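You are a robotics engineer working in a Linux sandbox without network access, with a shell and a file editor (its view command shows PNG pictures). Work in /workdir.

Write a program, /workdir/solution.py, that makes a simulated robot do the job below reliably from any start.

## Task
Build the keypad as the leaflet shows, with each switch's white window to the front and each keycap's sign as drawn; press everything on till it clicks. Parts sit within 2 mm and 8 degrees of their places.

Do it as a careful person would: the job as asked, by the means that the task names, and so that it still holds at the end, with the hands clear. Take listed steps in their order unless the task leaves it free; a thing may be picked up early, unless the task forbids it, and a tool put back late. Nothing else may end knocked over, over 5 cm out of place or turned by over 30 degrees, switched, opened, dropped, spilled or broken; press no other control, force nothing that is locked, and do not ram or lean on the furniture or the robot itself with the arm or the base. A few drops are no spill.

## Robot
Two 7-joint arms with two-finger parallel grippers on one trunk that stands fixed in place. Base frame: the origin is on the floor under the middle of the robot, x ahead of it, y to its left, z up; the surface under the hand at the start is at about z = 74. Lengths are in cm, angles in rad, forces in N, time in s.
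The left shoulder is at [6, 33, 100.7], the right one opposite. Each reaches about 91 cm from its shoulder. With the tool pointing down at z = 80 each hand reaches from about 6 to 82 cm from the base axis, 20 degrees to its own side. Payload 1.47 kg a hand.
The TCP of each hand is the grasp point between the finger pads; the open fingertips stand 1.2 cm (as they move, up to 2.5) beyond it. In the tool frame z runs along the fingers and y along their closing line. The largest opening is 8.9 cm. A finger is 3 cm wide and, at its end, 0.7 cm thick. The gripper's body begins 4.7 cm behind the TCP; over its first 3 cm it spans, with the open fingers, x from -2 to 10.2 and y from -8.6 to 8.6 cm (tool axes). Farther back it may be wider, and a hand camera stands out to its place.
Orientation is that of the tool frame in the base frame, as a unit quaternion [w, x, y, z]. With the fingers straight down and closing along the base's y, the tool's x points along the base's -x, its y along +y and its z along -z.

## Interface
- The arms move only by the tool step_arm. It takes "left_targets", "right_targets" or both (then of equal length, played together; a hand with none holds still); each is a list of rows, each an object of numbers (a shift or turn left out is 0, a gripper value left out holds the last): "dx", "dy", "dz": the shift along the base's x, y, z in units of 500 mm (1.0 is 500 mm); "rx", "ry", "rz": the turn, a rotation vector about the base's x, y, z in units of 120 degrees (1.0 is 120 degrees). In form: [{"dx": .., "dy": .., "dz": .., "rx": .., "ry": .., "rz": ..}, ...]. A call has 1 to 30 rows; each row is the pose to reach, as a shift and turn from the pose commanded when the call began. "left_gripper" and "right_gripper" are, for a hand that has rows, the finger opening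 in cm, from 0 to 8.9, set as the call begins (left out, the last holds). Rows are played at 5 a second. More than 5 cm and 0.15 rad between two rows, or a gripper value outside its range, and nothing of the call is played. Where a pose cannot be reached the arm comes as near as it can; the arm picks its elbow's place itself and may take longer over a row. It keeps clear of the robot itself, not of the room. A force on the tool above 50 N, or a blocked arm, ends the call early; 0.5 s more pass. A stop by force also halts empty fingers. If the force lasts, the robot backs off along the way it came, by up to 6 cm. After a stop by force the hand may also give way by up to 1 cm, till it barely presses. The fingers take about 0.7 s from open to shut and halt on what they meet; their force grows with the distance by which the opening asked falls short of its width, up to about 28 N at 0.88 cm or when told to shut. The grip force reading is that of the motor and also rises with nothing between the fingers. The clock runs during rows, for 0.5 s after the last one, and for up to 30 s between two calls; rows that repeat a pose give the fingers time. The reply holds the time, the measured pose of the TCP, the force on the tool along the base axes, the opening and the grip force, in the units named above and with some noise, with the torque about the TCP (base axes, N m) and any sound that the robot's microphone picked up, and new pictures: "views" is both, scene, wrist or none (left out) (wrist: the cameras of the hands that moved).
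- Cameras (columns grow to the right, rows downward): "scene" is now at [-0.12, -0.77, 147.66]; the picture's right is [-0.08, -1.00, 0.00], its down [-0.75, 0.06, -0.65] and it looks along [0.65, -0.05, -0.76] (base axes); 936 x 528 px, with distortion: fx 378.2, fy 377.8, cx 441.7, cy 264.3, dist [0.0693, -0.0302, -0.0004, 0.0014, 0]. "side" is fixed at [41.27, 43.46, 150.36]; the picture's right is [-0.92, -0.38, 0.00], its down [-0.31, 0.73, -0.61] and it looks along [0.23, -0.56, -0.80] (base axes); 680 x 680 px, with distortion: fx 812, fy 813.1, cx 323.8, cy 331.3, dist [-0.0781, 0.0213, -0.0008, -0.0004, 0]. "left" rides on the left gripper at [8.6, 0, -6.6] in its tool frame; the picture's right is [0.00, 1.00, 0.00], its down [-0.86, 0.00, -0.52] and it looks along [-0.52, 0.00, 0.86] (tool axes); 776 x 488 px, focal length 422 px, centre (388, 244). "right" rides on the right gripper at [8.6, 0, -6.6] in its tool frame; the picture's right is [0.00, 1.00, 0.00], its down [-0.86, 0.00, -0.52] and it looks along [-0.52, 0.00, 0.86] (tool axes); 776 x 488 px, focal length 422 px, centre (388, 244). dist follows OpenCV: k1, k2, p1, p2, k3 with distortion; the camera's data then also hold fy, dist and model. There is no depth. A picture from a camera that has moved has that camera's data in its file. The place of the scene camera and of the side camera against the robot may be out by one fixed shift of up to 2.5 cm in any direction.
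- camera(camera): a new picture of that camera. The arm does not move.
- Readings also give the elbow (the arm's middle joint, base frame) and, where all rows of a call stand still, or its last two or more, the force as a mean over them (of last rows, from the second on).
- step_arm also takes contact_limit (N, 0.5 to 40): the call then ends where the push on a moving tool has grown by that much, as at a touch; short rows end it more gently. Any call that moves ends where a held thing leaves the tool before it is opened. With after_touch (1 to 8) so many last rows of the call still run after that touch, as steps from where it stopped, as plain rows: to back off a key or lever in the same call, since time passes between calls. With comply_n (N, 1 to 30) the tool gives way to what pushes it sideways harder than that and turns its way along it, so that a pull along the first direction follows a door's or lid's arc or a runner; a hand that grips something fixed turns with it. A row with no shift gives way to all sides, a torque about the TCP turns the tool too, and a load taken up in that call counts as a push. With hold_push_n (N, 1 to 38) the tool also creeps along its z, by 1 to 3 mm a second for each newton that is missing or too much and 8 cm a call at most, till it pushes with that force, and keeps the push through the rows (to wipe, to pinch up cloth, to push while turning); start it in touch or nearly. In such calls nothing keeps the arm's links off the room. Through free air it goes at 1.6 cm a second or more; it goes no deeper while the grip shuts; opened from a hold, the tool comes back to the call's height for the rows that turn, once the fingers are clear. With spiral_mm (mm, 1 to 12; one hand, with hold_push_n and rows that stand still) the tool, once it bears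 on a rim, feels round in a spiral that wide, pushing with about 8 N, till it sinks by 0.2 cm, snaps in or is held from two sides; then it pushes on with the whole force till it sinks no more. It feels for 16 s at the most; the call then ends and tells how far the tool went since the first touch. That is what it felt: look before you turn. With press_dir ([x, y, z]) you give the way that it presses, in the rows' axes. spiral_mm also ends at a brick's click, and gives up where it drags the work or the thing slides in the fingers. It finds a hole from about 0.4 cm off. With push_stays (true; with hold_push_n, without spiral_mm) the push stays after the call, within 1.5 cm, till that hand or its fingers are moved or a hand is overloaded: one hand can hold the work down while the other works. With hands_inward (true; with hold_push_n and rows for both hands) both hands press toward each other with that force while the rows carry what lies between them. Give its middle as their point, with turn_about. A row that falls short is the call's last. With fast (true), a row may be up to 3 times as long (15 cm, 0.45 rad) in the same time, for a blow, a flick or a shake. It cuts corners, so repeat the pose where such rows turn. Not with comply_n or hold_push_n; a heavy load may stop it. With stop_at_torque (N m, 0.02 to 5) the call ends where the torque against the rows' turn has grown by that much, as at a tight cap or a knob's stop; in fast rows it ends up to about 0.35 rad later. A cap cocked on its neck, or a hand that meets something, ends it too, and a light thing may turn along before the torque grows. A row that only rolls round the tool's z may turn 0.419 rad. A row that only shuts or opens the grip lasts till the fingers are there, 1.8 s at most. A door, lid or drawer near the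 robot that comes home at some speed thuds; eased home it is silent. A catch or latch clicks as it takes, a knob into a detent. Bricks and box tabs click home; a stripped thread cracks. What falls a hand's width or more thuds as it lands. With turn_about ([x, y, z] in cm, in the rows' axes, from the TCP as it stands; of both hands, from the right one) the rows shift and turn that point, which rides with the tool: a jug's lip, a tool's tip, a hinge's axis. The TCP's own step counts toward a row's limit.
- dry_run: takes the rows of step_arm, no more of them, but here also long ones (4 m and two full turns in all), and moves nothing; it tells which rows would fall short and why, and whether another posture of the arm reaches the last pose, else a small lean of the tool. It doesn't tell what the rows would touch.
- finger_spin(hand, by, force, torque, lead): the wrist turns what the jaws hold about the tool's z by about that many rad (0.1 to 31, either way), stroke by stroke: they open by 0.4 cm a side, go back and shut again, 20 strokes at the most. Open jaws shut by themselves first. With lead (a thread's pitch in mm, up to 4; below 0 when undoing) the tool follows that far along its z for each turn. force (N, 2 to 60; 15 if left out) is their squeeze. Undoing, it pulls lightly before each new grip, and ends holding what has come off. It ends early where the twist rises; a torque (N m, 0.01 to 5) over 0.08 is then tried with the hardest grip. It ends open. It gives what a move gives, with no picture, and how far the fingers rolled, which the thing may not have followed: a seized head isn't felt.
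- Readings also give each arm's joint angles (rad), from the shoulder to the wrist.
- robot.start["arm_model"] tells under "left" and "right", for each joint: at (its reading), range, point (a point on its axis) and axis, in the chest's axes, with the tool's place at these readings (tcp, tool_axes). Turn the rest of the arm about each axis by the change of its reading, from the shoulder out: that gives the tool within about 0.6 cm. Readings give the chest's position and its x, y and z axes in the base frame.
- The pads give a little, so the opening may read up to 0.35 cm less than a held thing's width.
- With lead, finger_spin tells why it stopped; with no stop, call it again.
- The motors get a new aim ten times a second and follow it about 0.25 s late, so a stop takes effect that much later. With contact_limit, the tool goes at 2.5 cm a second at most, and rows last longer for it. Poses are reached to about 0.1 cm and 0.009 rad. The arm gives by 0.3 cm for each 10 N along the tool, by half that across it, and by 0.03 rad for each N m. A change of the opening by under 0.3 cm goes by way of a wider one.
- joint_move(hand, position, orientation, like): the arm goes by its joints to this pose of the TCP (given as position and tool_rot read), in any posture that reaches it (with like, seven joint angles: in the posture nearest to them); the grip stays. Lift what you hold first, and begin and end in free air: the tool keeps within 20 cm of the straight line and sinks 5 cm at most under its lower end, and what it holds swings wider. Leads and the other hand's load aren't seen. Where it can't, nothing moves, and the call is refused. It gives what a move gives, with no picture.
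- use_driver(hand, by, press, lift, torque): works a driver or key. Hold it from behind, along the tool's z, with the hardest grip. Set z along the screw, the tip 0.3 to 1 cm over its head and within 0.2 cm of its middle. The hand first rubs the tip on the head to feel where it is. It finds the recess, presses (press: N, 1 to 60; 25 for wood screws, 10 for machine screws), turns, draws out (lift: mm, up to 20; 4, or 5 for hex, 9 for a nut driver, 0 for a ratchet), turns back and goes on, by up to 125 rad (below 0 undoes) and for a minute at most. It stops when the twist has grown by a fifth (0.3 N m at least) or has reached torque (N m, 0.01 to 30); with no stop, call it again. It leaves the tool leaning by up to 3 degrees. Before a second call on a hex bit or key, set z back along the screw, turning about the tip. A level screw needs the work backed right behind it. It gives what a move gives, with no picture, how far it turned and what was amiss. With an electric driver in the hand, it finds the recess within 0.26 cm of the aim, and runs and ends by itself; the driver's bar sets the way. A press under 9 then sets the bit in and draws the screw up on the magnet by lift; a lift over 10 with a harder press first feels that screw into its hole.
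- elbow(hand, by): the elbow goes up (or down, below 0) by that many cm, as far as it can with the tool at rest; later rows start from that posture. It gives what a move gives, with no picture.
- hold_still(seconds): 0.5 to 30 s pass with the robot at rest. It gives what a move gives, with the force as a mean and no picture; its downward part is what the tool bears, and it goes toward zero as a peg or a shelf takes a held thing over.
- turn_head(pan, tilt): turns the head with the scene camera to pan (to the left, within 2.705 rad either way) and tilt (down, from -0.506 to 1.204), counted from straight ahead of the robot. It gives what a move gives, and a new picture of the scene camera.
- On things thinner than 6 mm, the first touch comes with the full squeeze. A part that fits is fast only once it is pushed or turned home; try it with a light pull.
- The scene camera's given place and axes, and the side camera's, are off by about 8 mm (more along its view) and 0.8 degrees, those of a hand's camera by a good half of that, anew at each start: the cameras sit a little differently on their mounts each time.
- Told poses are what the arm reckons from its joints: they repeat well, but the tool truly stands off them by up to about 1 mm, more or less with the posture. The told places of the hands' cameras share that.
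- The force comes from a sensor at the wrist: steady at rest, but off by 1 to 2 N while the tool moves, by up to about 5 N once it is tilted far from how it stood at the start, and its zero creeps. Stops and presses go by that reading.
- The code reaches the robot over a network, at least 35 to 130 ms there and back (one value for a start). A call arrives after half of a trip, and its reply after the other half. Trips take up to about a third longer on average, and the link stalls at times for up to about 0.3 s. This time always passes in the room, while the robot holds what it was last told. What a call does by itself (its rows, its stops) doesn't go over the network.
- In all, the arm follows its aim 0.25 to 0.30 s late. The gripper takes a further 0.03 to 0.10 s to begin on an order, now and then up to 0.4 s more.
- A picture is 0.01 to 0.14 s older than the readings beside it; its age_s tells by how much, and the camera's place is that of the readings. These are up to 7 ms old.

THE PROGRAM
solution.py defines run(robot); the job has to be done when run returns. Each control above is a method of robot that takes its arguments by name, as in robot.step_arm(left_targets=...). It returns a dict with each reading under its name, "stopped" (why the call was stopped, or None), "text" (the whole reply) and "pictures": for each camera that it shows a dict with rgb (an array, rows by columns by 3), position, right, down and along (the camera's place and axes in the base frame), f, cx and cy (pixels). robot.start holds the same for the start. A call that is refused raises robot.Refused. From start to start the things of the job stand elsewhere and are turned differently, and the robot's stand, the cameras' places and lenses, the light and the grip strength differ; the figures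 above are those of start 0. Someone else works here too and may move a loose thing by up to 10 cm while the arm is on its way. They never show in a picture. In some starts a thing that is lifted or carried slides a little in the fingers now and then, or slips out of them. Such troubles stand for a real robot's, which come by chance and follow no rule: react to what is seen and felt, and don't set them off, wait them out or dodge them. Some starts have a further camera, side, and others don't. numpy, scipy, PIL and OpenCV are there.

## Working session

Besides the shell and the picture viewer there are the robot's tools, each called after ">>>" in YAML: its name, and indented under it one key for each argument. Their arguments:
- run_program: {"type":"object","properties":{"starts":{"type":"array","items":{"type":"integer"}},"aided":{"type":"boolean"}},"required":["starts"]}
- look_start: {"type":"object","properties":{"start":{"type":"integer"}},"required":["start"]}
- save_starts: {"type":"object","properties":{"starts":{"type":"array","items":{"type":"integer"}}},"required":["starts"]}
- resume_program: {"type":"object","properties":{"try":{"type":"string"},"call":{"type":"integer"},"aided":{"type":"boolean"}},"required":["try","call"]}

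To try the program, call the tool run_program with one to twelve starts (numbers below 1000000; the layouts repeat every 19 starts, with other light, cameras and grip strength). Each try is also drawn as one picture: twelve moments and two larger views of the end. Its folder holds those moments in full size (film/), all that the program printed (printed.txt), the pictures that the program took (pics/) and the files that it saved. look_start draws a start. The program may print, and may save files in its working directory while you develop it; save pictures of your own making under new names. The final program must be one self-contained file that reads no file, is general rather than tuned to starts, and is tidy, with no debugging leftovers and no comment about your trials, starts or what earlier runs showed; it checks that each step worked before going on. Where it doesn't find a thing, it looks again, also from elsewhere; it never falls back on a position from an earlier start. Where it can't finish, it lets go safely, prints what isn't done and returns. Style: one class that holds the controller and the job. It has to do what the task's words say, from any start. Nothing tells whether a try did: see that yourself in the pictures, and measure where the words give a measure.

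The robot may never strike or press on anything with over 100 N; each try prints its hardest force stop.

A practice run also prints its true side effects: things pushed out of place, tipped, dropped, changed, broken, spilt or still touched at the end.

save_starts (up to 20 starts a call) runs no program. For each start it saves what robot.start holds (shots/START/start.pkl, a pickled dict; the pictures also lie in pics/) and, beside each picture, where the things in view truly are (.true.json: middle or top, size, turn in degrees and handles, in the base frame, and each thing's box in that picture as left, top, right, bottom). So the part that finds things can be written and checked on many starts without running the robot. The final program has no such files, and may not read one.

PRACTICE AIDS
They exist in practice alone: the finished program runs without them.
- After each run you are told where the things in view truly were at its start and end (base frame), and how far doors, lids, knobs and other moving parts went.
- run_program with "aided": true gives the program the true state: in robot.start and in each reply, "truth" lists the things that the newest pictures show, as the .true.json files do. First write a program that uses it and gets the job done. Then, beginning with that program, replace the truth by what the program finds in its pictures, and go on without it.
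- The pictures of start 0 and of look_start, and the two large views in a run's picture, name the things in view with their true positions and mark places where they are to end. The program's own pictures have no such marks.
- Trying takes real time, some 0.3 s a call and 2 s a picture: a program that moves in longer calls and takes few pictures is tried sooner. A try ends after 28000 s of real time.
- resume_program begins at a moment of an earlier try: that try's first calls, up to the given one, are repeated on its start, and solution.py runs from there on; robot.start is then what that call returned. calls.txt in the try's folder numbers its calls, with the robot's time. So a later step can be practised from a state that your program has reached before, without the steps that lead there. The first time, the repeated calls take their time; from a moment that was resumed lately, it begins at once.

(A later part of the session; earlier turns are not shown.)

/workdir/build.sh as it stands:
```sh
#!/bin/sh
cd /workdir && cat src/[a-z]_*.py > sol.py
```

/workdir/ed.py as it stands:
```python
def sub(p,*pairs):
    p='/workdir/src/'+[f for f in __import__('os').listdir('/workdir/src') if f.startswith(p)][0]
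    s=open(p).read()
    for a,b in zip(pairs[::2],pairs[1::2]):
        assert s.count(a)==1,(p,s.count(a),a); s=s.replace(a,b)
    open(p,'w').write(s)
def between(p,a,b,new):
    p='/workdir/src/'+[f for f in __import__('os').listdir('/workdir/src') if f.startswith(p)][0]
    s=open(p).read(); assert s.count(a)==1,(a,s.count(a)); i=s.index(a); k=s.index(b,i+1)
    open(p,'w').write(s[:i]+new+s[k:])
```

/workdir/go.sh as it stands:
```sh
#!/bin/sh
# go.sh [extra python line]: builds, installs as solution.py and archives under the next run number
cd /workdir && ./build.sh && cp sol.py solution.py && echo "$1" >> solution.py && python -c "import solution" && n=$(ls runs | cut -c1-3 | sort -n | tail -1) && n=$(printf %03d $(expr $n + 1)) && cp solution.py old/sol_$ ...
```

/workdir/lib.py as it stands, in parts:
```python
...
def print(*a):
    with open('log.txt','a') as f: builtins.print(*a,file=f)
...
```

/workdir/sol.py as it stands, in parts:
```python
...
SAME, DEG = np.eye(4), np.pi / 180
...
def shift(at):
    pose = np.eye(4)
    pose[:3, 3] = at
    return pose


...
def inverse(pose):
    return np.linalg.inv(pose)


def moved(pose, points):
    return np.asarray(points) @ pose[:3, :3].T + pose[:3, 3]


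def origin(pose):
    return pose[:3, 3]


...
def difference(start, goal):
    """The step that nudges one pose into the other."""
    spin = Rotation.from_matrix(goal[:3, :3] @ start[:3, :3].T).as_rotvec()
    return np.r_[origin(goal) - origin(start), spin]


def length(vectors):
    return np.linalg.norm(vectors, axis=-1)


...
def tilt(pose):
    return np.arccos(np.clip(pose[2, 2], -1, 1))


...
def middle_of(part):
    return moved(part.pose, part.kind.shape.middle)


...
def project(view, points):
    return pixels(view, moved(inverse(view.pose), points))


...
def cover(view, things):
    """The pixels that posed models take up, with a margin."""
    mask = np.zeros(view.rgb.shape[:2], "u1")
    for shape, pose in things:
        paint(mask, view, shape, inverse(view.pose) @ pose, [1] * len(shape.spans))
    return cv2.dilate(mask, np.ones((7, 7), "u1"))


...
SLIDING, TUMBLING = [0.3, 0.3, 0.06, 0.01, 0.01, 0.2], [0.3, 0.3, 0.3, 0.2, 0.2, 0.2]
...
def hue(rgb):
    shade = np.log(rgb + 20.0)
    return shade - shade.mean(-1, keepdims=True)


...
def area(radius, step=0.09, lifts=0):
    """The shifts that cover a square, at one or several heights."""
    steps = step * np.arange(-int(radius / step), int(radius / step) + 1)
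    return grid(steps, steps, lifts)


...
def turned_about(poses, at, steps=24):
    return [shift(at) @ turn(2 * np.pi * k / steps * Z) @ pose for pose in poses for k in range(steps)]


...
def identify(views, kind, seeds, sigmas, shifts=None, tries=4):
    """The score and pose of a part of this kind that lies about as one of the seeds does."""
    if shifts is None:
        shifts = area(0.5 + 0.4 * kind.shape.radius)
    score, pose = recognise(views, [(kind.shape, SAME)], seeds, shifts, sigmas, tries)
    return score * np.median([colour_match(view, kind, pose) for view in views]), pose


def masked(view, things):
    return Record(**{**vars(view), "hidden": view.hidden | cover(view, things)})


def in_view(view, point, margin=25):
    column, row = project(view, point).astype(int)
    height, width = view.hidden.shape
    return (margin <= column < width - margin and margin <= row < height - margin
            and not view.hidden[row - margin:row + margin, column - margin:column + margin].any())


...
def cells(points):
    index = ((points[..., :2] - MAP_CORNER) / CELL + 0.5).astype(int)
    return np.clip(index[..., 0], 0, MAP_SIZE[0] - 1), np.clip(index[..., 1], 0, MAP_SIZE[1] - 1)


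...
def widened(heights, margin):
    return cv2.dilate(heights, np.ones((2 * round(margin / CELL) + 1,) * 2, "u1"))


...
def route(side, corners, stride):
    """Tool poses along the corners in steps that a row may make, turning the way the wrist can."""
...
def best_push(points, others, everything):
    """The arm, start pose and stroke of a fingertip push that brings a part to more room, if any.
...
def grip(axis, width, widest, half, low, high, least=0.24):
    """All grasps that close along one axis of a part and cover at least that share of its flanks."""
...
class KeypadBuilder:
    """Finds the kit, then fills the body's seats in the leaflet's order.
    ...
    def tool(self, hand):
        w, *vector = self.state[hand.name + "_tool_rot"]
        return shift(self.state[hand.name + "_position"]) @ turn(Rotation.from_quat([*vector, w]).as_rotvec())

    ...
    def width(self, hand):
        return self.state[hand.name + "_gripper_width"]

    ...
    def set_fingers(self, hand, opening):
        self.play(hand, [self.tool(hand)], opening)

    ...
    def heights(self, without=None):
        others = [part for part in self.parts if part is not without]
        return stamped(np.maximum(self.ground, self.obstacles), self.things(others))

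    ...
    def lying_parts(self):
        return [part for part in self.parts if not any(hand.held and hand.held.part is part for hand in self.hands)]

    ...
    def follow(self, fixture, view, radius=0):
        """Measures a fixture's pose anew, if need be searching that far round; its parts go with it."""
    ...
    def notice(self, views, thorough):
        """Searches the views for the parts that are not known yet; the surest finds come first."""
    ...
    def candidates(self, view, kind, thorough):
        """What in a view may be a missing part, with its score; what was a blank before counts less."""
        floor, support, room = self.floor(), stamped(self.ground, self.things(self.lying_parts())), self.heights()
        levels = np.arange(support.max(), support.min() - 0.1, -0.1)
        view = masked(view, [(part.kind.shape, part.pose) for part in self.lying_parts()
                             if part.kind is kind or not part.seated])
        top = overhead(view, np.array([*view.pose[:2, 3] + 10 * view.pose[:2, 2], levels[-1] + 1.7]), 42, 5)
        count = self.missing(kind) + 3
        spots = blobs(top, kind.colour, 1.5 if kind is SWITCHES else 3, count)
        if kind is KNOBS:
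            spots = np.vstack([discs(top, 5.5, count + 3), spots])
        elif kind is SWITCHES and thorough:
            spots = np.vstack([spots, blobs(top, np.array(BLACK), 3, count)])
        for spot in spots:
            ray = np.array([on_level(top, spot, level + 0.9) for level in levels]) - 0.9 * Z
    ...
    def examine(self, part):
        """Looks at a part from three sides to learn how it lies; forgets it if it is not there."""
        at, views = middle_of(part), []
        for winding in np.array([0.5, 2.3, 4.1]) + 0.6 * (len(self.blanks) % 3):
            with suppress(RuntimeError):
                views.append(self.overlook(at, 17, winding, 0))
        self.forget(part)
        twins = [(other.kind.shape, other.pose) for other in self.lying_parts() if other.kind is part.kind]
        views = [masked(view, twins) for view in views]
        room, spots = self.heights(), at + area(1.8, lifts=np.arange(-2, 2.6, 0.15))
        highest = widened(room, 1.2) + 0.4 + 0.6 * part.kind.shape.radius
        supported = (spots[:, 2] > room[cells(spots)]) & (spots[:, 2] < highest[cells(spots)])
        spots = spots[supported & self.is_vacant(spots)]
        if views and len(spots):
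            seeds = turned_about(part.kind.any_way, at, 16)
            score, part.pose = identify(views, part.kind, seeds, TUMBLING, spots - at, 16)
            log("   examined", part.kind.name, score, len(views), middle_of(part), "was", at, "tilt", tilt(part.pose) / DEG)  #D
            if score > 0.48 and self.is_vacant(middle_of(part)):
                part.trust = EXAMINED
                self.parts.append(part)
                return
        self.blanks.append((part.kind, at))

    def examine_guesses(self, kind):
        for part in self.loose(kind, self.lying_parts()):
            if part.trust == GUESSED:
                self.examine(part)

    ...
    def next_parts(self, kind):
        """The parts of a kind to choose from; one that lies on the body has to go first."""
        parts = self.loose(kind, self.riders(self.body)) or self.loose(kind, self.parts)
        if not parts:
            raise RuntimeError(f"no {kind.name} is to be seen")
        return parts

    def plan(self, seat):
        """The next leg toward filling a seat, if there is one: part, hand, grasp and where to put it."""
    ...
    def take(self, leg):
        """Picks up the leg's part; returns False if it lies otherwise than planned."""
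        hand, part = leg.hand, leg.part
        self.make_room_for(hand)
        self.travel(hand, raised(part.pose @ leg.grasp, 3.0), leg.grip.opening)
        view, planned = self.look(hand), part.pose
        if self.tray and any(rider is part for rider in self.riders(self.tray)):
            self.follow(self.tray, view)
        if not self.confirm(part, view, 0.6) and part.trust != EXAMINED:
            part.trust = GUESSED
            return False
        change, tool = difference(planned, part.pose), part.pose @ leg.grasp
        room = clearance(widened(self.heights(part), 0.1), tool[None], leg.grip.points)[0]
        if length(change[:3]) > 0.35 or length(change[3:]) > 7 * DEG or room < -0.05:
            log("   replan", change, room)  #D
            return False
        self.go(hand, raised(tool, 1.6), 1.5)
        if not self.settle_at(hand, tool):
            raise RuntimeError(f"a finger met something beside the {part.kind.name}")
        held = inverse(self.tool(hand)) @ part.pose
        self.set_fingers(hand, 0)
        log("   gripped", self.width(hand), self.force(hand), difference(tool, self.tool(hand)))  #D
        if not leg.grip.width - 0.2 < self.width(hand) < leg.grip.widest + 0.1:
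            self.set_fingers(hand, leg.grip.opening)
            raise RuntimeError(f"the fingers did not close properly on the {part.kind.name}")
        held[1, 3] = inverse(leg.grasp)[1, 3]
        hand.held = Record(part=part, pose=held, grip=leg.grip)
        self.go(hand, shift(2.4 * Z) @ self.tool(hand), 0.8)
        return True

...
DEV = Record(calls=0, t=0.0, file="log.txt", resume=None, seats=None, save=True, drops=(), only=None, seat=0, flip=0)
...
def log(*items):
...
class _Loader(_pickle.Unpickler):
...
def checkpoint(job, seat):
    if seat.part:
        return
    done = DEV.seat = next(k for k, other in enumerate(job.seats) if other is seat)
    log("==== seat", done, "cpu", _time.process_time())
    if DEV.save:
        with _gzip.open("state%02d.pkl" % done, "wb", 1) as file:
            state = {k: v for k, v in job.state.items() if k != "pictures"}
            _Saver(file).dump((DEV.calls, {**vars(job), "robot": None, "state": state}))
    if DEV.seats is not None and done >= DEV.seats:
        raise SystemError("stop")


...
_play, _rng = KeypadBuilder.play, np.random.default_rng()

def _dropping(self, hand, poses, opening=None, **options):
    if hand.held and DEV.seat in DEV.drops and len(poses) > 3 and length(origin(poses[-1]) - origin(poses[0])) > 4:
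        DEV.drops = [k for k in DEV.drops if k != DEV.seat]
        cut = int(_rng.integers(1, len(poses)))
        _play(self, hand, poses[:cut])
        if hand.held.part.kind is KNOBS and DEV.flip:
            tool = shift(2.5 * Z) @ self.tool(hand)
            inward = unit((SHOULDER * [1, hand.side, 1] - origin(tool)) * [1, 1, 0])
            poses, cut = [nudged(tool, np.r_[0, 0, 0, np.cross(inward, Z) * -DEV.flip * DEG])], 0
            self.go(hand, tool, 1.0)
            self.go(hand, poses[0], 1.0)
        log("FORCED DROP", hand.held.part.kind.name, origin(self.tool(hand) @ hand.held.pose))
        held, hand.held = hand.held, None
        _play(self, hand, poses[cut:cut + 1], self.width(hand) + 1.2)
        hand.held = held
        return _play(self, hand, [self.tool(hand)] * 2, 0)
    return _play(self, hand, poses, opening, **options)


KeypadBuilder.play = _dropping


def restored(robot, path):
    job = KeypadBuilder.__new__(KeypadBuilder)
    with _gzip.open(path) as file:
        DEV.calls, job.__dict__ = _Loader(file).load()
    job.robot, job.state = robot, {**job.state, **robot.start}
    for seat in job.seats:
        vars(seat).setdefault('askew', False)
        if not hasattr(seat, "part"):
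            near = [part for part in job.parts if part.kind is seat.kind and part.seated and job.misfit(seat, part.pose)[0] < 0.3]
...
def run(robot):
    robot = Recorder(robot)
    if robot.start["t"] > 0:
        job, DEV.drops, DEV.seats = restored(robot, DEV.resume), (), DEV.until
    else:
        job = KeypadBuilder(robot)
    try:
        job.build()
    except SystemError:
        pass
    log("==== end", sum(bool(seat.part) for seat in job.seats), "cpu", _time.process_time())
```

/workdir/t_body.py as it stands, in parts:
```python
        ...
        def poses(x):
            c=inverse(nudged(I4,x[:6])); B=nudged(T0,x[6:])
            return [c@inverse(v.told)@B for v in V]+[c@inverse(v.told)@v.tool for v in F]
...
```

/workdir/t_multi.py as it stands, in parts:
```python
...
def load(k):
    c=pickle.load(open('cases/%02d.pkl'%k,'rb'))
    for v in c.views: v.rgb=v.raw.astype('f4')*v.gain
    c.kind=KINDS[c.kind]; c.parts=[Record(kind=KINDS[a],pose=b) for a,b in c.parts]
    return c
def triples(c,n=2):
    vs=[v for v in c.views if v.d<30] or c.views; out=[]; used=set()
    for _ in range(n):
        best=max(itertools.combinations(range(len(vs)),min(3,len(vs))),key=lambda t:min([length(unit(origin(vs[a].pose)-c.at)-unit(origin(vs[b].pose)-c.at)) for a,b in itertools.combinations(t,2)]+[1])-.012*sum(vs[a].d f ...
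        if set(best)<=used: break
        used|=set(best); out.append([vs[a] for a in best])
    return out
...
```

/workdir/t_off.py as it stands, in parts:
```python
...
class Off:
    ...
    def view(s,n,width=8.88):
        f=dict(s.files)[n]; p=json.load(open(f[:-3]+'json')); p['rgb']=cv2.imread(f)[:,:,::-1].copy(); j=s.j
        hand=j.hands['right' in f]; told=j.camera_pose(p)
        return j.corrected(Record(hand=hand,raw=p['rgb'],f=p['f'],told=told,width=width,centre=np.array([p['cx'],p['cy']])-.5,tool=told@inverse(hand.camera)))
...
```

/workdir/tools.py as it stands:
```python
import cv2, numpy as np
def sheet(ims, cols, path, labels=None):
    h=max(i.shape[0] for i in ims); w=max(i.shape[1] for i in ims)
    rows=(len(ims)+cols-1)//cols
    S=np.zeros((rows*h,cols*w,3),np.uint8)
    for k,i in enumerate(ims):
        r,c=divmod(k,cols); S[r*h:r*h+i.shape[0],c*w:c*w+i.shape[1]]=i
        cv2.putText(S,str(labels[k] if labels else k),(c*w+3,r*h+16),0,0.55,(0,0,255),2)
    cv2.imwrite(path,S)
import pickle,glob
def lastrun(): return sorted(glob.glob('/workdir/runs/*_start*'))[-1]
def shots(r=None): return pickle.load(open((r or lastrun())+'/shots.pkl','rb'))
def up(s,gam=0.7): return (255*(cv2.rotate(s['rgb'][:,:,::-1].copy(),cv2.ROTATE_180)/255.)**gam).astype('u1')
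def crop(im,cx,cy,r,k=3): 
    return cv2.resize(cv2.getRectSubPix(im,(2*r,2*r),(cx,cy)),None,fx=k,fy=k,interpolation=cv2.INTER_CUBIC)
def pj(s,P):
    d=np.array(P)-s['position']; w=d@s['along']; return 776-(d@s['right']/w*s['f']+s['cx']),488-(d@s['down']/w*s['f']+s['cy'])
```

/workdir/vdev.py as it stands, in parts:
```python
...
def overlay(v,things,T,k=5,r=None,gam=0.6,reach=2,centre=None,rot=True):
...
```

```bash
cd /workdir && cat t_multi.py; grep -l "cases/" t_*.py; python - <<'EOF'
import pickle,sol
from sol import *
c=pickle.load(open('cases/00.pkl','rb')); print(vars(c).keys(), vars(c.views[0]).keys())
EOF
```

```text
import sys,pickle,time,itertools,numpy as np,cv2,sol
from sol import *
from vdev import overlay
from tools import sheet
def load(k):
    c=pickle.load(open('cases/%02d.pkl'%k,'rb'))
    for v in c.views: v.rgb=v.raw.astype('f4')*v.gain
    c.kind=KINDS[c.kind]; c.parts=[Record(kind=KINDS[a],pose=b) for a,b in c.parts]
    return c
def triples(c,n=2):
    vs=[v for v in c.views if v.d<30] or c.views; out=[]; used=set()
    for _ in range(n):
        best=max(itertools.combinations(range(len(vs)),min(3,len(vs))),key=lambda t:min([length(unit(origin(vs[a].pose)-c.at)-unit(origin(vs[b].pose)-c.at)) for a,b in itertools.combinations(t,2)]+[1])-.012*sum(vs[a].d for a in t)-.25*len(used&set(t)))
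        if set(best)<=used: break
        used|=set(best); out.append([vs[a] for a in best])
    return out
if __name__=='__main__':
    ims=[];labs=[]; rng=np.random.default_rng(0)
    for k in eval(sys.argv[1]):
        c=load(k)
        for vs in triples(c):
            t=time.time(); s,p=pose_near(vs,c.kind,c.at+rng.uniform(-.7,.7,3),c.room)
            print(k,c.kind.name[:6],[v.n for v in vs],'%.2f'%s,moved(p,c.kind.shape.middle).round(2),'tilt %.0f'%(tilt(p)/DEG),p[:3,2].round(2),p[:3,0].round(2),'%.1fs'%(time.time()-t),flush=True)
            for v in (vs*3)[:3]: ims.append(cv2.resize(overlay(v,[(c.kind.shape,SAME)],p),(240,240),interpolation=cv2.INTER_AREA)); labs.append('%d %d %.2f'%(k,v.n,s))
    sheet(ims,6,'v/'+sys.argv[2],labs)
t_multi.py
dict_keys(['run', 'kind', 'at', 'views', 'room', 'parts', 'fix', 'ground']) dict_keys(['hand', 'raw', 'f', 'told', 'width', 'centre', 'tool', 'pose', 'rgb', 'hidden', 'n', 'd', 'gain'])
```

```bash
cd /workdir && cat > t_ex.py <<'EOF'
"""examine variants on stored cases"""
import sys,pickle,time,gzip
from t_off import *
from t_multi import load,triples
from vdev import overlay
from tools import sheet
cv2.setNumThreads(1)
def unexplained(view, kind, parts):
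    tint, hidden = hue(view.rgb), view.hidden.copy()
    sought = np.min([length(tint - hue(colour)) for colour in kind.shape.colours], axis=0)
    for part in parts:
        own = (length(tint - hue(part.kind.colour)) < sought) | (part.kind is kind)
        hidden |= cv2.morphologyEx(cover(view, [(part.kind.shape, part.pose)]) & own, cv2.MORPH_CLOSE, np.ones((21, 21), "u1"))
    return Record(**{**vars(view), "hidden": hidden})
def cases(which):
    for k in which:
        if k==74:
            o=Off('022_start74',74); j=o.j
            with gzip.open('w74.pkl') as f: _,d=sol._Loader(f).load()
            j.__dict__=d; sol.DEV.file='/dev/null'
            for ns in ((486,488,491),(494,496,498),(500,504,507)):
                if ns[0]==500: continue
                views=[o.view(n) for n in ns]
                for v,n in zip(views,ns): j.follow(j.body,v,13); v.n=n
                yield k,views,j.seats[16].kind,np.array([58.01,-4.05,77.3]),j.heights(),j.parts
        else:
            c=load(k)
            for vs in triples(c): yield k,vs,c.kind,c.at,c.room,c.parts
def old(views,kind,at,room,parts,mask):
    views=[unexplained(v,kind,[p for p in parts if length(origin(p.pose)-at)<7]) if mask else masked(v,[(p.kind.shape,p.pose) for p in parts if p.kind is kind]) for v in views]
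    spots = at + area(1.8, lifts=np.arange(-2, 2.6, 0.15))
    highest = widened(room, 1.2) + 0.4 + 0.6 * kind.shape.radius
    supported = (spots[:, 2] > room[cells(spots)]) & (spots[:, 2] < highest[cells(spots)])
    spots = spots[supported & np.all([length(middle_of(part) - spots) > 0.9 for part in parts], axis=0)]
    return views,identify(views, kind, turned_about(kind.any_way, at, 16), TUMBLING, spots - at, 16)
if __name__=='__main__':
    ims=[];labs=[]
    for k,vs,kind,at,room,parts in cases(eval(sys.argv[1])):
        at=at+np.random.default_rng(k).uniform(-.5,.5,3)
        for mask in (0,1):
            t=time.process_time(); views,(s,p)=old(vs,kind,at,room,parts,mask)
            print(k,kind.name[:6],[v.n for v in vs],mask,'%.2f'%s,moved(p,kind.shape.middle).round(2),'tilt %.0f'%(tilt(p)/DEG),p[:3,2].round(2),p[:3,0].round(2),'%.1fs'%(time.process_time()-t),flush=True)
        for v in (views*3)[:3]:
            v.rgb=v.rgb*(1-.5*v.hidden[...,None])
            ims.append(cv2.resize(overlay(v,[(kind.shape,SAME)],p),(240,240),interpolation=cv2.INTER_AREA)); labs.append('%d %d %.2f'%(k,v.n,s))
    sheet(ims,6,'v/'+sys.argv[2],labs)
EOF
(python t_ex.py '[74,3]' ex1.png > /tmp/ex1.txt 2>&1 &  python t_ex.py '[4,15]' ex2.png > /tmp/ex2.txt 2>&1; wait); cat /tmp/ex1.txt /tmp/ex2.txt; python -c "
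import cv2,numpy as np
cv2.imwrite('v/ex.png',np.vstack([cv2.imread('v/ex1.png'),cv2.imread('v/ex2.png')]))"
```

```text
74 white  [486, 488, 491] 0 0.00 [58.4  -4.03 77.48] tilt 180 [ 0. -0. -1.] [1. 0. 0.] 11.6s
74 white  [486, 488, 491] 1 0.82 [58.11 -4.02 77.44] tilt 140 [ 0.64 -0.03 -0.76] [0.05 1.   0.  ] 15.1s
74 white  [494, 496, 498] 0 0.00 [58.4  -4.03 77.48] tilt 180 [ 0. -0. -1.] [1. 0. 0.] 12.3s
74 white  [494, 496, 498] 1 0.83 [58.07 -4.   77.47] tilt 140 [ 0.65 -0.04 -0.76] [ 0.05  1.   -0.  ] 15.1s
3 orange [2178, 2186, 2160] 0 0.88 [60.38  0.26 78.01] tilt 11 [-0.14 -0.12  0.98] [ 0.99 -0.04  0.14] 12.7s
3 orange [2178, 2186, 2160] 1 0.19 [59.99  0.21 77.66] tilt 69 [ 0.93 -0.1   0.37] [-0.34  0.21  0.92] 13.9s
3 orange [2154, 2157, 2162] 0 0.91 [60.41  0.21 77.92] tilt 11 [-0.14 -0.12  0.98] [ 0.99 -0.04  0.14] 12.2s
3 orange [2154, 2157, 2162] 1 0.50 [60.31 -0.14 77.97] tilt 83 [0.19 0.98 0.12] [-0.86  0.22 -0.47] 12.9s
4 purple [549, 517, 520] 0 0.74 [59.93 -2.41 77.65] tilt 0 [-0.    0.01  1.  ] [ 1.   -0.03  0.  ] 10.8s
4 purple [549, 517, 520] 1 0.85 [59.93 -2.41 77.65] tilt 0 [-0.  0.  1.] [ 1.   -0.03  0.  ] 12.3s
4 purple [525, 539, 547] 0 0.84 [59.87 -2.39 77.74] tilt 0 [-0.  0.  1.] [ 1.   -0.02  0.  ] 11.6s
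4 purple [525, 539, 547] 1 0.91 [59.87 -2.39 77.74] tilt 1 [-0.01  0.01  1.  ] [ 1.   -0.02  0.01] 13.6s
15 purple [528, 524, 521] 0 0.79 [58.79  2.74 77.48] tilt 39 [-0.63  0.04  0.77] [ 0.77 -0.05  0.63] 13.8s
15 purple [528, 524, 521] 1 0.88 [58.79  2.74 77.48] tilt 39 [-0.63  0.04  0.77] [ 0.77 -0.05  0.63] 16.0s
15 purple [530, 516, 518] 0 0.89 [58.62  2.74 77.79] tilt 38 [-0.62  0.02  0.79] [ 0.78 -0.07  0.62] 12.7s
15 purple [530, 516, 518] 1 0.92 [58.62  2.74 77.78] tilt 38 [-0.62  0.03  0.79] [ 0.79 -0.06  0.62] 14.5s
```

View /workdir/v/ex.png

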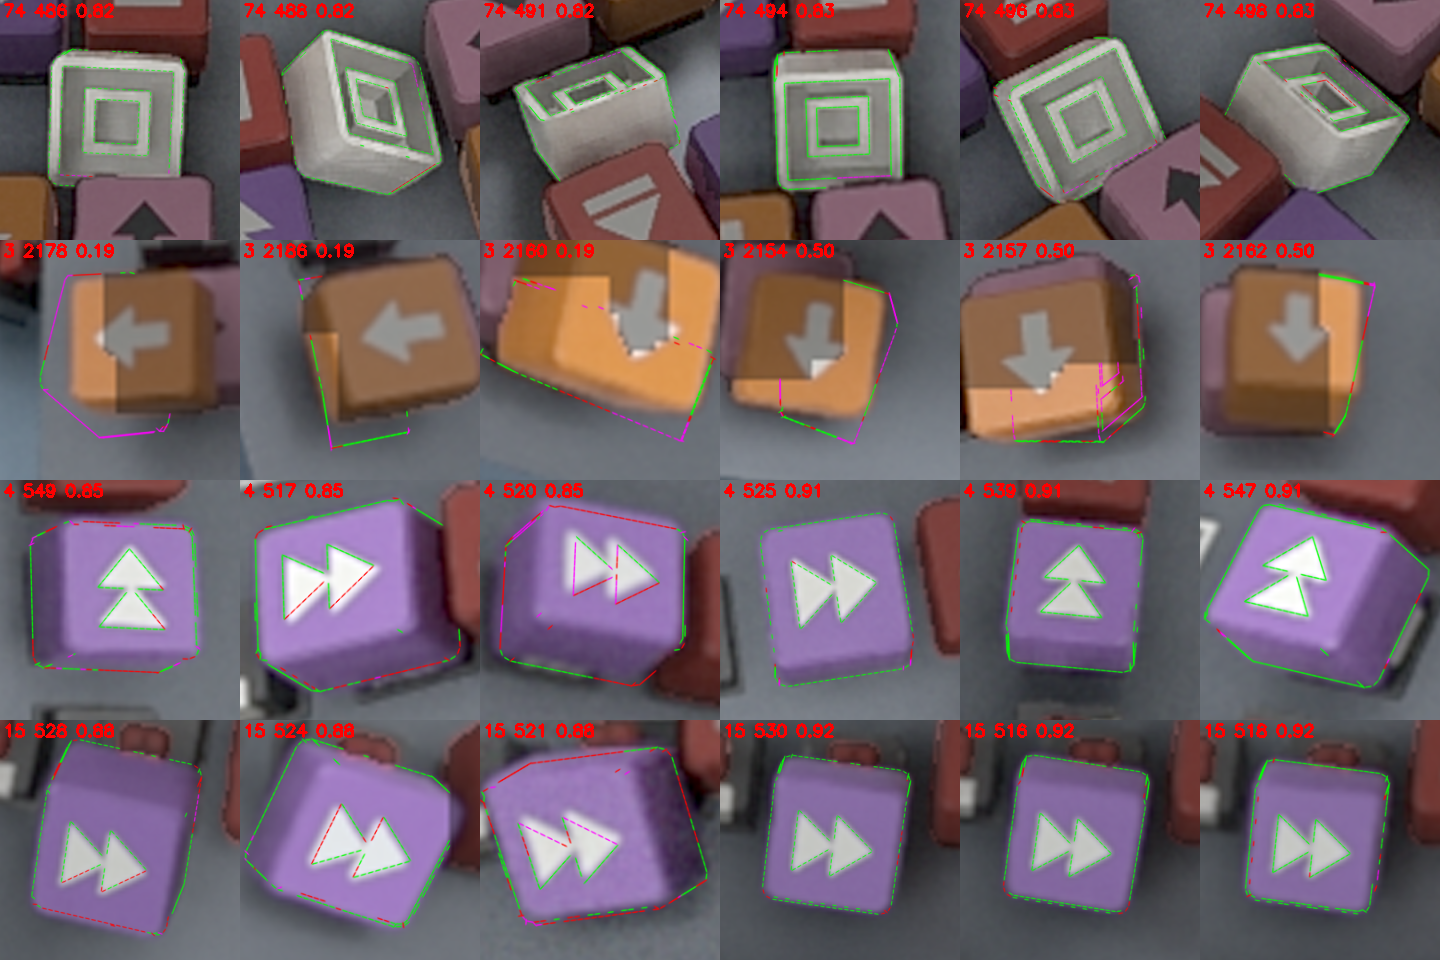

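```bash
cd /workdir && python - <<'EOF'
from t_ex import *
for k,vs,kind,at,room,parts in cases([3]):
    for p in parts:
        if length(origin(p.pose)-at)<4: print(p.kind.name,origin(p.pose),hue(p.kind.colour))
    for v in vs:
        c=project(v,at+[0.5,0.5,0.5]).astype(int); px=v.rgb[c[1]-1:c[1]+2,c[0]-1:c[0]+2].mean((0,1)); print(v.n,v.gain,px,hue(px))
    print([hue(c) for c in kind.shape.colours])
    break
EOF
```

```text
pink keycap [60.898  0.613 76.959] [ 0.188 -0.19   0.002]
switch [60.9    2.713 76.359] [ 0.53  -0.237 -0.294]
2178 [1.029 1.015 1.006] [158.971  86.955  44.057] [ 0.514 -0.001 -0.513]
2186 [1.029 1.015 1.006] [195.543 115.263  66.756] [ 0.459 -0.007 -0.451]
2160 [1.029 1.015 1.006] [195.886 105.     41.038] [ 0.603  0.057 -0.66 ]
[array([ 0.54 ,  0.013, -0.553]), array([ 0.54 ,  0.013, -0.553]), array([ 0.54 ,  0.013, -0.553]), array([ 0.477,  0.   , -0.477]), array([ 0.54 ,  0.013, -0.553]), array([ 0.54 ,  0.013, -0.553]), array([ 0.54 ,  0.013, -0.553]), array([ 0.54 ,  0.013, -0.553]), array([ 0.02 ,  0.006, -0.026])]
```

```bash
cd /workdir && python - <<'EOF'
s=open('t_ex.py').read()
a=s.index('def unexplained'); b=s.index('def cases')
s=s[:a]+'''def unexplained(view, kind, parts):
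    tint, hidden = hue(view.rgb), view.hidden.copy()
    unlike = np.min([length(tint - share * hue(kind.colour)) for share in (0, 0.33, 0.67, 1)], axis=0)
    for part in parts:
        own = (length(tint - hue(part.kind.colour)) < 0.8 * unlike) | (part.kind is kind)
        own = cover(view, [(part.kind.shape, part.pose)]) & own
        hidden |= cv2.morphologyEx(own, cv2.MORPH_CLOSE, np.ones((21, 21), "u1"))
    return Record(**{**vars(view), "hidden": hidden})
'''+s[b:]
s=s.replace('for mask in (0,1):','for mask in eval(sys.argv[3]):')
open('t_ex.py','w').write(s)
EOF
(python t_ex.py '[74,3,5,6,8,12,25]' ex1.png '(0,1)' > /tmp/ex1.txt 2>&1 &  python t_ex.py '[16,4,15,0,11,14,23]' ex2.png '(0,1)' > /tmp/ex2.txt 2>&1; wait); cat /tmp/ex1.txt /tmp/ex2.txt
```

```text
74 white  [486, 488, 491] 0 0.00 [58.4  -4.03 77.48] tilt 180 [ 0. -0. -1.] [1. 0. 0.] 12.7s
74 white  [486, 488, 491] 1 0.82 [58.11 -4.03 77.43] tilt 140 [ 0.64 -0.03 -0.76] [-0.05 -1.   -0.  ] 14.5s
74 white  [494, 496, 498] 0 0.00 [58.4  -4.03 77.48] tilt 180 [ 0. -0. -1.] [1. 0. 0.] 11.1s
74 white  [494, 496, 498] 1 0.82 [58.07 -4.01 77.46] tilt 140 [ 0.64 -0.04 -0.76] [-0.06 -1.    0.  ] 14.5s
3 orange [2178, 2186, 2160] 0 0.88 [60.38  0.26 78.01] tilt 11 [-0.14 -0.12  0.98] [ 0.99 -0.04  0.14] 12.8s
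3 orange [2178, 2186, 2160] 1 0.89 [60.38  0.27 78.01] tilt 11 [-0.15 -0.13  0.98] [ 0.99 -0.03  0.14] 13.8s
3 orange [2154, 2157, 2162] 0 0.91 [60.41  0.21 77.92] tilt 11 [-0.14 -0.12  0.98] [ 0.99 -0.04  0.14] 13.6s
3 orange [2154, 2157, 2162] 1 0.92 [60.41  0.22 77.92] tilt 11 [-0.14 -0.13  0.98] [ 0.99 -0.04  0.14] 12.8s
5 switch [160, 83, 179] 0 0.84 [61.81 15.33 76.21] tilt 51 [ 0.5  -0.6   0.63] [ 0.83  0.12 -0.55] 13.8s
5 switch [160, 83, 179] 1 0.84 [61.81 15.33 76.21] tilt 51 [ 0.5  -0.6   0.63] [ 0.83  0.12 -0.55] 14.4s
5 switch [160, 64, 58] 0 0.82 [61.81 15.33 76.22] tilt 51 [ 0.5  -0.6   0.62] [ 0.83  0.12 -0.55] 13.9s
5 switch [160, 64, 58] 1 0.82 [61.81 15.33 76.22] tilt 51 [ 0.5  -0.6   0.62] [ 0.83  0.12 -0.55] 15.9s
6 screen [387] 0 0.87 [64.66 -6.03 77.55] tilt 179 [-0.01  0.02 -1.  ] [ 0.93  0.36 -0.  ] 3.9s
6 screen [387] 1 0.87 [64.66 -6.03 77.55] tilt 179 [-0.01  0.02 -1.  ] [ 0.93  0.36 -0.  ] 4.0s
8 purple [295, 302, 293] 0 0.68 [61.48 -1.44 77.05] tilt 177 [-0.05 -0.01 -1.  ] [-0.48  0.88  0.02] 12.6s
8 purple [295, 302, 293] 1 0.85 [61.48 -1.44 77.06] tilt 177 [-0.05 -0.01 -1.  ] [-0.88 -0.48  0.04] 13.4s
12 screen [245, 247, 243] 0 0.69 [63.33 -1.39 77.35] tilt 25 [0.12 0.41 0.9 ] [ 0.96 -0.3   0.01] 12.0s
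12 screen [245, 247, 243] 1 0.69 [63.33 -1.39 77.35] tilt 25 [0.12 0.41 0.9 ] [ 0.96 -0.3   0.01] 11.8s
25 switch [291, 405, 387] 0 0.36 [60.87  0.51 76.66] tilt 169 [ 0.1   0.17 -0.98] [-0.99 -0.11 -0.12] 17.3s
25 switch [291, 405, 387] 1 0.36 [60.87  0.51 76.66] tilt 169 [ 0.1   0.17 -0.98] [-0.99 -0.11 -0.12] 17.8s
25 switch [440, 360, 286] 0 0.37 [60.92  0.63 76.51] tilt 149 [ 0.51 -0.09 -0.85] [-0.02 -1.    0.09] 16.0s
25 switch [440, 360, 286] 1 0.37 [60.92  0.63 76.51] tilt 149 [ 0.51 -0.09 -0.85] [-0.02 -1.    0.09] 15.1s
16 purple [601, 626, 604] 0 0.79 [58.64  2.08 77.33] tilt 28 [-0.46 -0.07  0.88] [0.88 0.09 0.47] 12.5s
16 purple [601, 626, 604] 1 0.90 [58.64  2.08 77.33] tilt 28 [-0.46 -0.07  0.88] [0.88 0.08 0.47] 14.3s
4 purple [549, 517, 520] 0 0.74 [59.93 -2.41 77.65] tilt 0 [-0.    0.01  1.  ] [ 1.   -0.03  0.  ] 12.4s
4 purple [549, 517, 520] 1 0.85 [59.93 -2.41 77.65] tilt 0 [-0.  0.  1.] [ 1.   -0.03  0.  ] 12.9s
4 purple [525, 539, 547] 0 0.84 [59.87 -2.39 77.74] tilt 0 [-0.  0.  1.] [ 1.   -0.02  0.  ] 12.3s
4 purple [525, 539, 547] 1 0.91 [59.87 -2.39 77.74] tilt 1 [-0.01  0.01  1.  ] [ 1.   -0.02  0.01] 13.6s
15 purple [528, 524, 521] 0 0.79 [58.79  2.74 77.48] tilt 39 [-0.63  0.04  0.77] [ 0.77 -0.05  0.63] 14.9s
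15 purple [528, 524, 521] 1 0.87 [58.8   2.74 77.48] tilt 39 [-0.63  0.04  0.78] [ 0.77 -0.05  0.63] 14.9s
15 purple [530, 516, 518] 0 0.89 [58.62  2.74 77.79] tilt 38 [-0.62  0.02  0.79] [ 0.78 -0.07  0.62] 13.8s
15 purple [530, 516, 518] 1 0.92 [58.62  2.74 77.78] tilt 38 [-0.62  0.03  0.79] [ 0.79 -0.06  0.62] 15.3s
0 switch [362, 246, 143] 0 0.64 [57.68  2.46 75.61] tilt 53 [ 0.8  -0.06  0.6 ] [-0.04 -1.   -0.04] 20.7s
0 switch [362, 246, 143] 1 0.63 [57.68  2.46 75.61] tilt 53 [ 0.8  -0.06  0.6 ] [-0.04 -1.   -0.04] 21.3s
0 switch [165, 257, 169] 0 0.60 [57.7   2.41 75.66] tilt 40 [0.64 0.05 0.77] [ 0.77 -0.12 -0.63] 20.0s
0 switch [165, 257, 169] 1 0.60 [57.7   2.41 75.66] tilt 40 [0.64 0.05 0.77] [ 0.77 -0.12 -0.63] 18.4s
11 switch [130, 173, 146] 0 0.77 [58.7  14.33 76.4 ] tilt 102 [-0.48  0.86 -0.2 ] [-0.87 -0.49 -0.01] 13.3s
11 switch [130, 173, 146] 1 0.77 [58.7  14.33 76.4 ] tilt 102 [-0.48  0.86 -0.2 ] [-0.87 -0.49 -0.01] 14.3s
11 switch [130, 57, 144] 0 0.78 [58.67 14.33 76.36] tilt 101 [-0.47  0.86 -0.18] [-0.88 -0.48 -0.02] 13.8s
11 switch [130, 57, 144] 1 0.78 [58.67 14.33 76.36] tilt 101 [-0.47  0.86 -0.18] [-0.88 -0.48 -0.02] 13.5s
14 switch [274, 121, 186] 0 0.24 [63.34  9.56 75.81] tilt 177 [ 0.05 -0.02 -1.  ] [-0.37 -0.93  0.  ] 20.2s
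14 switch [274, 121, 186] 1 0.24 [63.34  9.56 75.81] tilt 177 [ 0.05 -0.02 -1.  ] [-0.37 -0.93  0.  ] 21.1s
14 switch [86, 292, 241] 0 0.29 [63.7   9.48 75.3 ] tilt 86 [ 0.81 -0.58  0.06] [-0.21 -0.39 -0.9 ] 18.9s
14 switch [86, 292, 241] 1 0.29 [63.7   9.48 75.3 ] tilt 86 [ 0.81 -0.58  0.06] [-0.21 -0.39 -0.9 ] 19.2s
23 switch [86, 121, 66] 0 0.79 [57.47 11.33 75.59] tilt 34 [ 0.56 -0.06  0.83] [ 0.83 -0.06 -0.56] 18.7s
23 switch [86, 121, 66] 1 0.79 [57.47 11.33 75.59] tilt 34 [ 0.56 -0.06  0.83] [ 0.83 -0.06 -0.56] 19.3s
23 switch [86, 121, 58] 0 0.76 [57.46 11.34 75.58] tilt 34 [ 0.55 -0.06  0.83] [ 0.83 -0.06 -0.56] 19.8s
23 switch [86, 121, 58] 1 0.76 [57.46 11.34 75.58] tilt 34 [ 0.55 -0.06  0.83] [ 0.83 -0.06 -0.56] 19.3s
```

```bash
cd /workdir && python - <<'EOF'
from ed import *
sub('d_','''def in_view(view, point, margin=25):''','''def unexplained(view, kind, parts):
    """The view without what shows these known parts, on which a part of this kind may yet lie."""
    tint, hidden = hue(view.rgb), view.hidden.copy()
    unlike = np.min([length(tint - share * hue(kind.colour)) for share in (0, 0.33, 0.67, 1)], axis=0)
    for part in parts:
        own = cover(view, [(part.kind.shape, part.pose)])
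        if part.kind is not kind:
            own[own > 0] = length(tint[own > 0] - hue(part.kind.colour)) < 0.8 * unlike[own > 0]
        hidden |= cv2.morphologyEx(own, cv2.MORPH_CLOSE, np.ones((21, 21), "u1"))
    return Record(**{**vars(view), "hidden": hidden})


def in_view(view, point, margin=25):''')
sub('f_','''        twins = [(other.kind.shape, other.pose) for other in self.lying_parts() if other.kind is part.kind]
        views = [masked(view, twins) for view in views]
''','''        views = [unexplained(view, part.kind, self.lying_parts()) for view in views]
''','''        view = masked(view, [(part.kind.shape, part.pose) for part in self.lying_parts()
                             if part.kind is kind or not part.seated])
''','''        view = masked(view, [(part.kind.shape, part.pose) for part in self.lying_parts() if not part.seated])
        if seated := [part for part in self.parts if part.seated]:
            view = unexplained(view, kind, seated)
''','''        self.set_fingers(hand, 0)
        log("   gripped"''','''        for opening in (leg.grip.width - 0.25, 0):
            self.set_fingers(hand, opening)
        log("   gripped"''')
EOF
./build.sh; python --version; cat > t_w74d.py <<'EOF'
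from t_off import *
import gzip,time
o=Off('022_start74',74); j=o.j
with gzip.open('w74.pkl') as f: _,d=sol._Loader(f).load()
j.__dict__=d
white=j.seats[16].kind
for n in (482,484,486,488,491):
    v=o.view(n); j.follow(j.body,v,13); t=time.process_time()
    for score,part in j.candidates(v,white,True): print(n,round(score,2),middle_of(part),'tilt',round(tilt(part.pose)/DEG))
    print(time.process_time()-t)
j.notice([o.view(482)],True)
ns=iter((486,488,491))
j.overlook=lambda *a:o.view(next(ns))
j.examine_guesses(white)
t=time.process_time();leg=j.plan(j.seats[16]); print(leg and leg.hand.name,time.process_time()-t)
part=j.next_parts(white)[0]
print(best_push(moved(part.pose, part.kind.shape.points),widened(j.heights(part), 0.1), widened(j.heights(), 0.1)))
EOF
python t_w74d.py 2>&1 | cat
```

```text
Python 3.13.15
   0    0.0    follow body [0.02 0.03 0.05 -0.000 -0.000 -0.004] 0.91
   0    0.0    follow body [0.01 -0.00 -0.02 0.000 -0.000 0.001] 0.92
   0    0.0    follow body [0.03 0.01 0.03 -0.000 -0.001 0.000] 0.87
   0    0.0    follow body [-0.03 -0.02 -0.01 0.000 -0.000 0.000] 0.92
   0    0.0    follow body [-0.01 0.03 0.03 0.001 0.000 0.002] 0.84
   0    0.0    noticed white keycap 0.77 0 [57.48 -4.00 77.49 0.039 1.56 -0.077]
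   0    0.0    examined white keycap 0.82 3 [58.11 -4.03 77.43] was [58.01 -4.04 77.49] tilt 139.81
482 0.78 [58.012 -4.054 77.452] tilt 89
482 0.3 [61.772 17.499 76.153] tilt 11
482 0.34 [68.976 15.506 76.055] tilt 0
482 0.5 [68.325 13.476 76.399] tilt 91
2.455138366
484 0.53 [58.206 -4.124 77.109] tilt 176
484 0.24 [77.228 -4.529 75.564] tilt 96
484 0.31 [68.307 14.316 76.054] tilt 0
484 0.19 [77.235  5.225 75.574] tilt 96
2.2120862909999994
486 0.72 [58.074 -4.021 77.514] tilt 92
486 0.34 [68.34  15.339 76.049] tilt 0
486 0.35 [61.215  6.739 76.472] tilt 96
486 0.21 [ 78.164 -14.56   75.476] tilt 90
2.211880282000001
488 0.52 [57.97  -4.306 76.946] tilt 0
488 -0.02 [ 45.901 -17.44   74.484] tilt 0
488 0.15 [55.797 -6.451 78.609] tilt 92
488 -0.1 [ 77.187 -22.767  75.182] tilt 0
1.9930593870000006
491 0.29 [56.049 17.024 76.128] tilt 0
491 -0.1 [47.429 -8.294 75.182] tilt 0
491 -0.1 [ 47.429 -13.094  75.182] tilt 0
491 0.2 [54.55  24.154 75.579] tilt 96
2.066068328000002
None 9.796677787
(1, array([[ 0.   ,  1.   ,  0.   , 58.077],
       [ 0.985, -0.   ,  0.174, -1.625],
       [ 0.174,  0.   , -0.985, 80.56 ],
       [ 0.   ,  0.   ,  0.   ,  1.   ]]), array([-0. , -6.1,  0. ]))
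```

```bash
cd /workdir && python - <<'EOF'
from ed import *
between('z_','def _dropping','KeypadBuilder.play = _dropping','''def _dropping(self, hand, poses, opening=None, **options):
    if hand.held and DEV.seat in DEV.drops and len(poses) > 3 and length(origin(poses[-1]) - origin(poses[0])) > 4:
        fine = route(hand.side, [self.tool(hand), *poses], 0.5)
        over = [k for k, pose in enumerate(fine) if (abs(origin(inverse(self.body.pose) @ pose @ hand.held.pose)[:2]) < [6.5, 7]).all()]
        if len(over) > 2:
            DEV.drops = list(DEV.drops)
            DEV.drops.remove(DEV.seat)
            at = fine[int(_rng.choice(over))]
            cut = int(np.argmin([length(difference(pose, at) * np.repeat([1, 10], 3)) for pose in poses]))
            _play(self, hand, route(hand.side, [self.tool(hand), *poses[:cut], at], 3.0))
            log("FORCED DROP", hand.held.part.kind.name, origin(self.tool(hand) @ hand.held.pose))
            held, hand.held = hand.held, None
            _play(self, hand, [shift([*_rng.uniform(-1.5, 1.5, 2), 0.3]) @ self.tool(hand)] * 2, self.width(hand) + 1.2)
            hand.held = held
            return _play(self, hand, [self.tool(hand)] * 2, 0)
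    return _play(self, hand, poses, opening, **options)


_fill = KeypadBuilder.fill


def _impatient(self, seat):
    if DEV.t - DEV.since > DEV.patience:
        log("GAVE UP ON SEAT", DEV.seat)
        raise SystemError("patience")
    return _fill(self, seat)


KeypadBuilder.fill = _impatient
''')
sub('z_','flip=0)','since=0.0, patience=1e9)','''    log("==== seat", done''','''    DEV.since = DEV.t
    log("==== seat", done''','''job, DEV.drops, DEV.seats = restored(robot, DEV.resume), (), DEV.until''','''job, DEV.t = restored(robot, DEV.resume), robot.start["t"]''')
EOF
./go.sh 'DEV.resume="/workdir/w74.pkl"; DEV.patience=500; DEV.drops=[17]'
```

```text
next run 025
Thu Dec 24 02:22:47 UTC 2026
```

>>> resume_program:
  try: "022_start74"
  call: 437

```text
start 74: the program ran to its end; ended at 1138 s after 234 calls; force stops 0; side effects: none; picture: runs/025_start74/film.png
truly, at the start (base frame, cm): key switch middle [61.7, 18.5, 75.8], turned -90.0 degrees; key switch middle [61.7, 15.3, 75.8], turned 0.0 degrees; key switch middle [61.7, 12.1, 75.8], turned -90.0 degrees; key switch middle [61.7, 8.9, 75.8], turned -90.0 degrees; key switch middle [55.7, 18.5, 75.8], turned -180.0 degrees; key switch middle [55.7, 15.3, 75.8], turned -90.0 degrees; key switch middle [55.7, 12.1, 75.8], turned 0.0 degrees; key switch middle [55.7, 8.9, 75.8], turned -90.0 degrees; blue screen middle [66.9, 11.8, 75.3], turned -81.0 degrees; blue keycap middle [57.7, -23.2, 75.2], turned -86.0 degrees; green keycap middle [52.7, -23.2, 75.2], turned -98.0 degrees; purple keycap middle [62.7, -19.0, 75.2], turned -10.0 degrees; red keycap middle [52.7, -14.8, 75.2], turned -80.0 degrees; white keycap middle [56.7, -13.4, 75.2], turned -160.0 degrees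; yellow keycap middle [62.7, -14.8, 75.2], turned -174.0 degrees; orange keycap middle [52.7, -19.0, 75.2], turned -83.0 degrees
truly, at the end (base frame, cm): key switch middle [59.9, -0.2, 76.5], turned -90.0 degrees; key switch middle [55.9, -4.4, 76.5], turned -90.0 degrees; key switch middle [59.9, 1.9, 76.5], turned -90.0 degrees; key switch middle [59.9, -2.3, 76.5], turned -91.0 degrees; key switch middle [55.9, 1.9, 76.5], turned -90.0 degrees; key switch middle [55.9, -0.2, 76.5], turned -90.0 degrees; key switch middle [55.9, -2.3, 76.5], turned -90.0 degrees; key switch middle [59.9, -4.4, 76.5], turned -90.0 degrees; blue screen middle [63.8, -1.3, 76.6], turned -90.0 degrees; blue keycap middle [59.9, 1.9, 77.5], turned -90.0 degrees; green keycap middle [59.9, -0.2, 77.5], turned -90.0 degrees; purple keycap middle [59.9, -2.3, 77.5], turned -90.0 degrees; red keycap middle [59.9, -4.4, 77.5], turned -90.0 degrees; white keycap middle [55.9, 1.9, 77.5], turned -90.0 degrees; yellow keycap middle [55.9, -0.2, 77.5], turned -90.0 degrees; orange keycap middle [55.9, -2.3, 77.5], turned -90.0 degrees
the part slipped out of the fingers; looking again
The keypad is built.
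```

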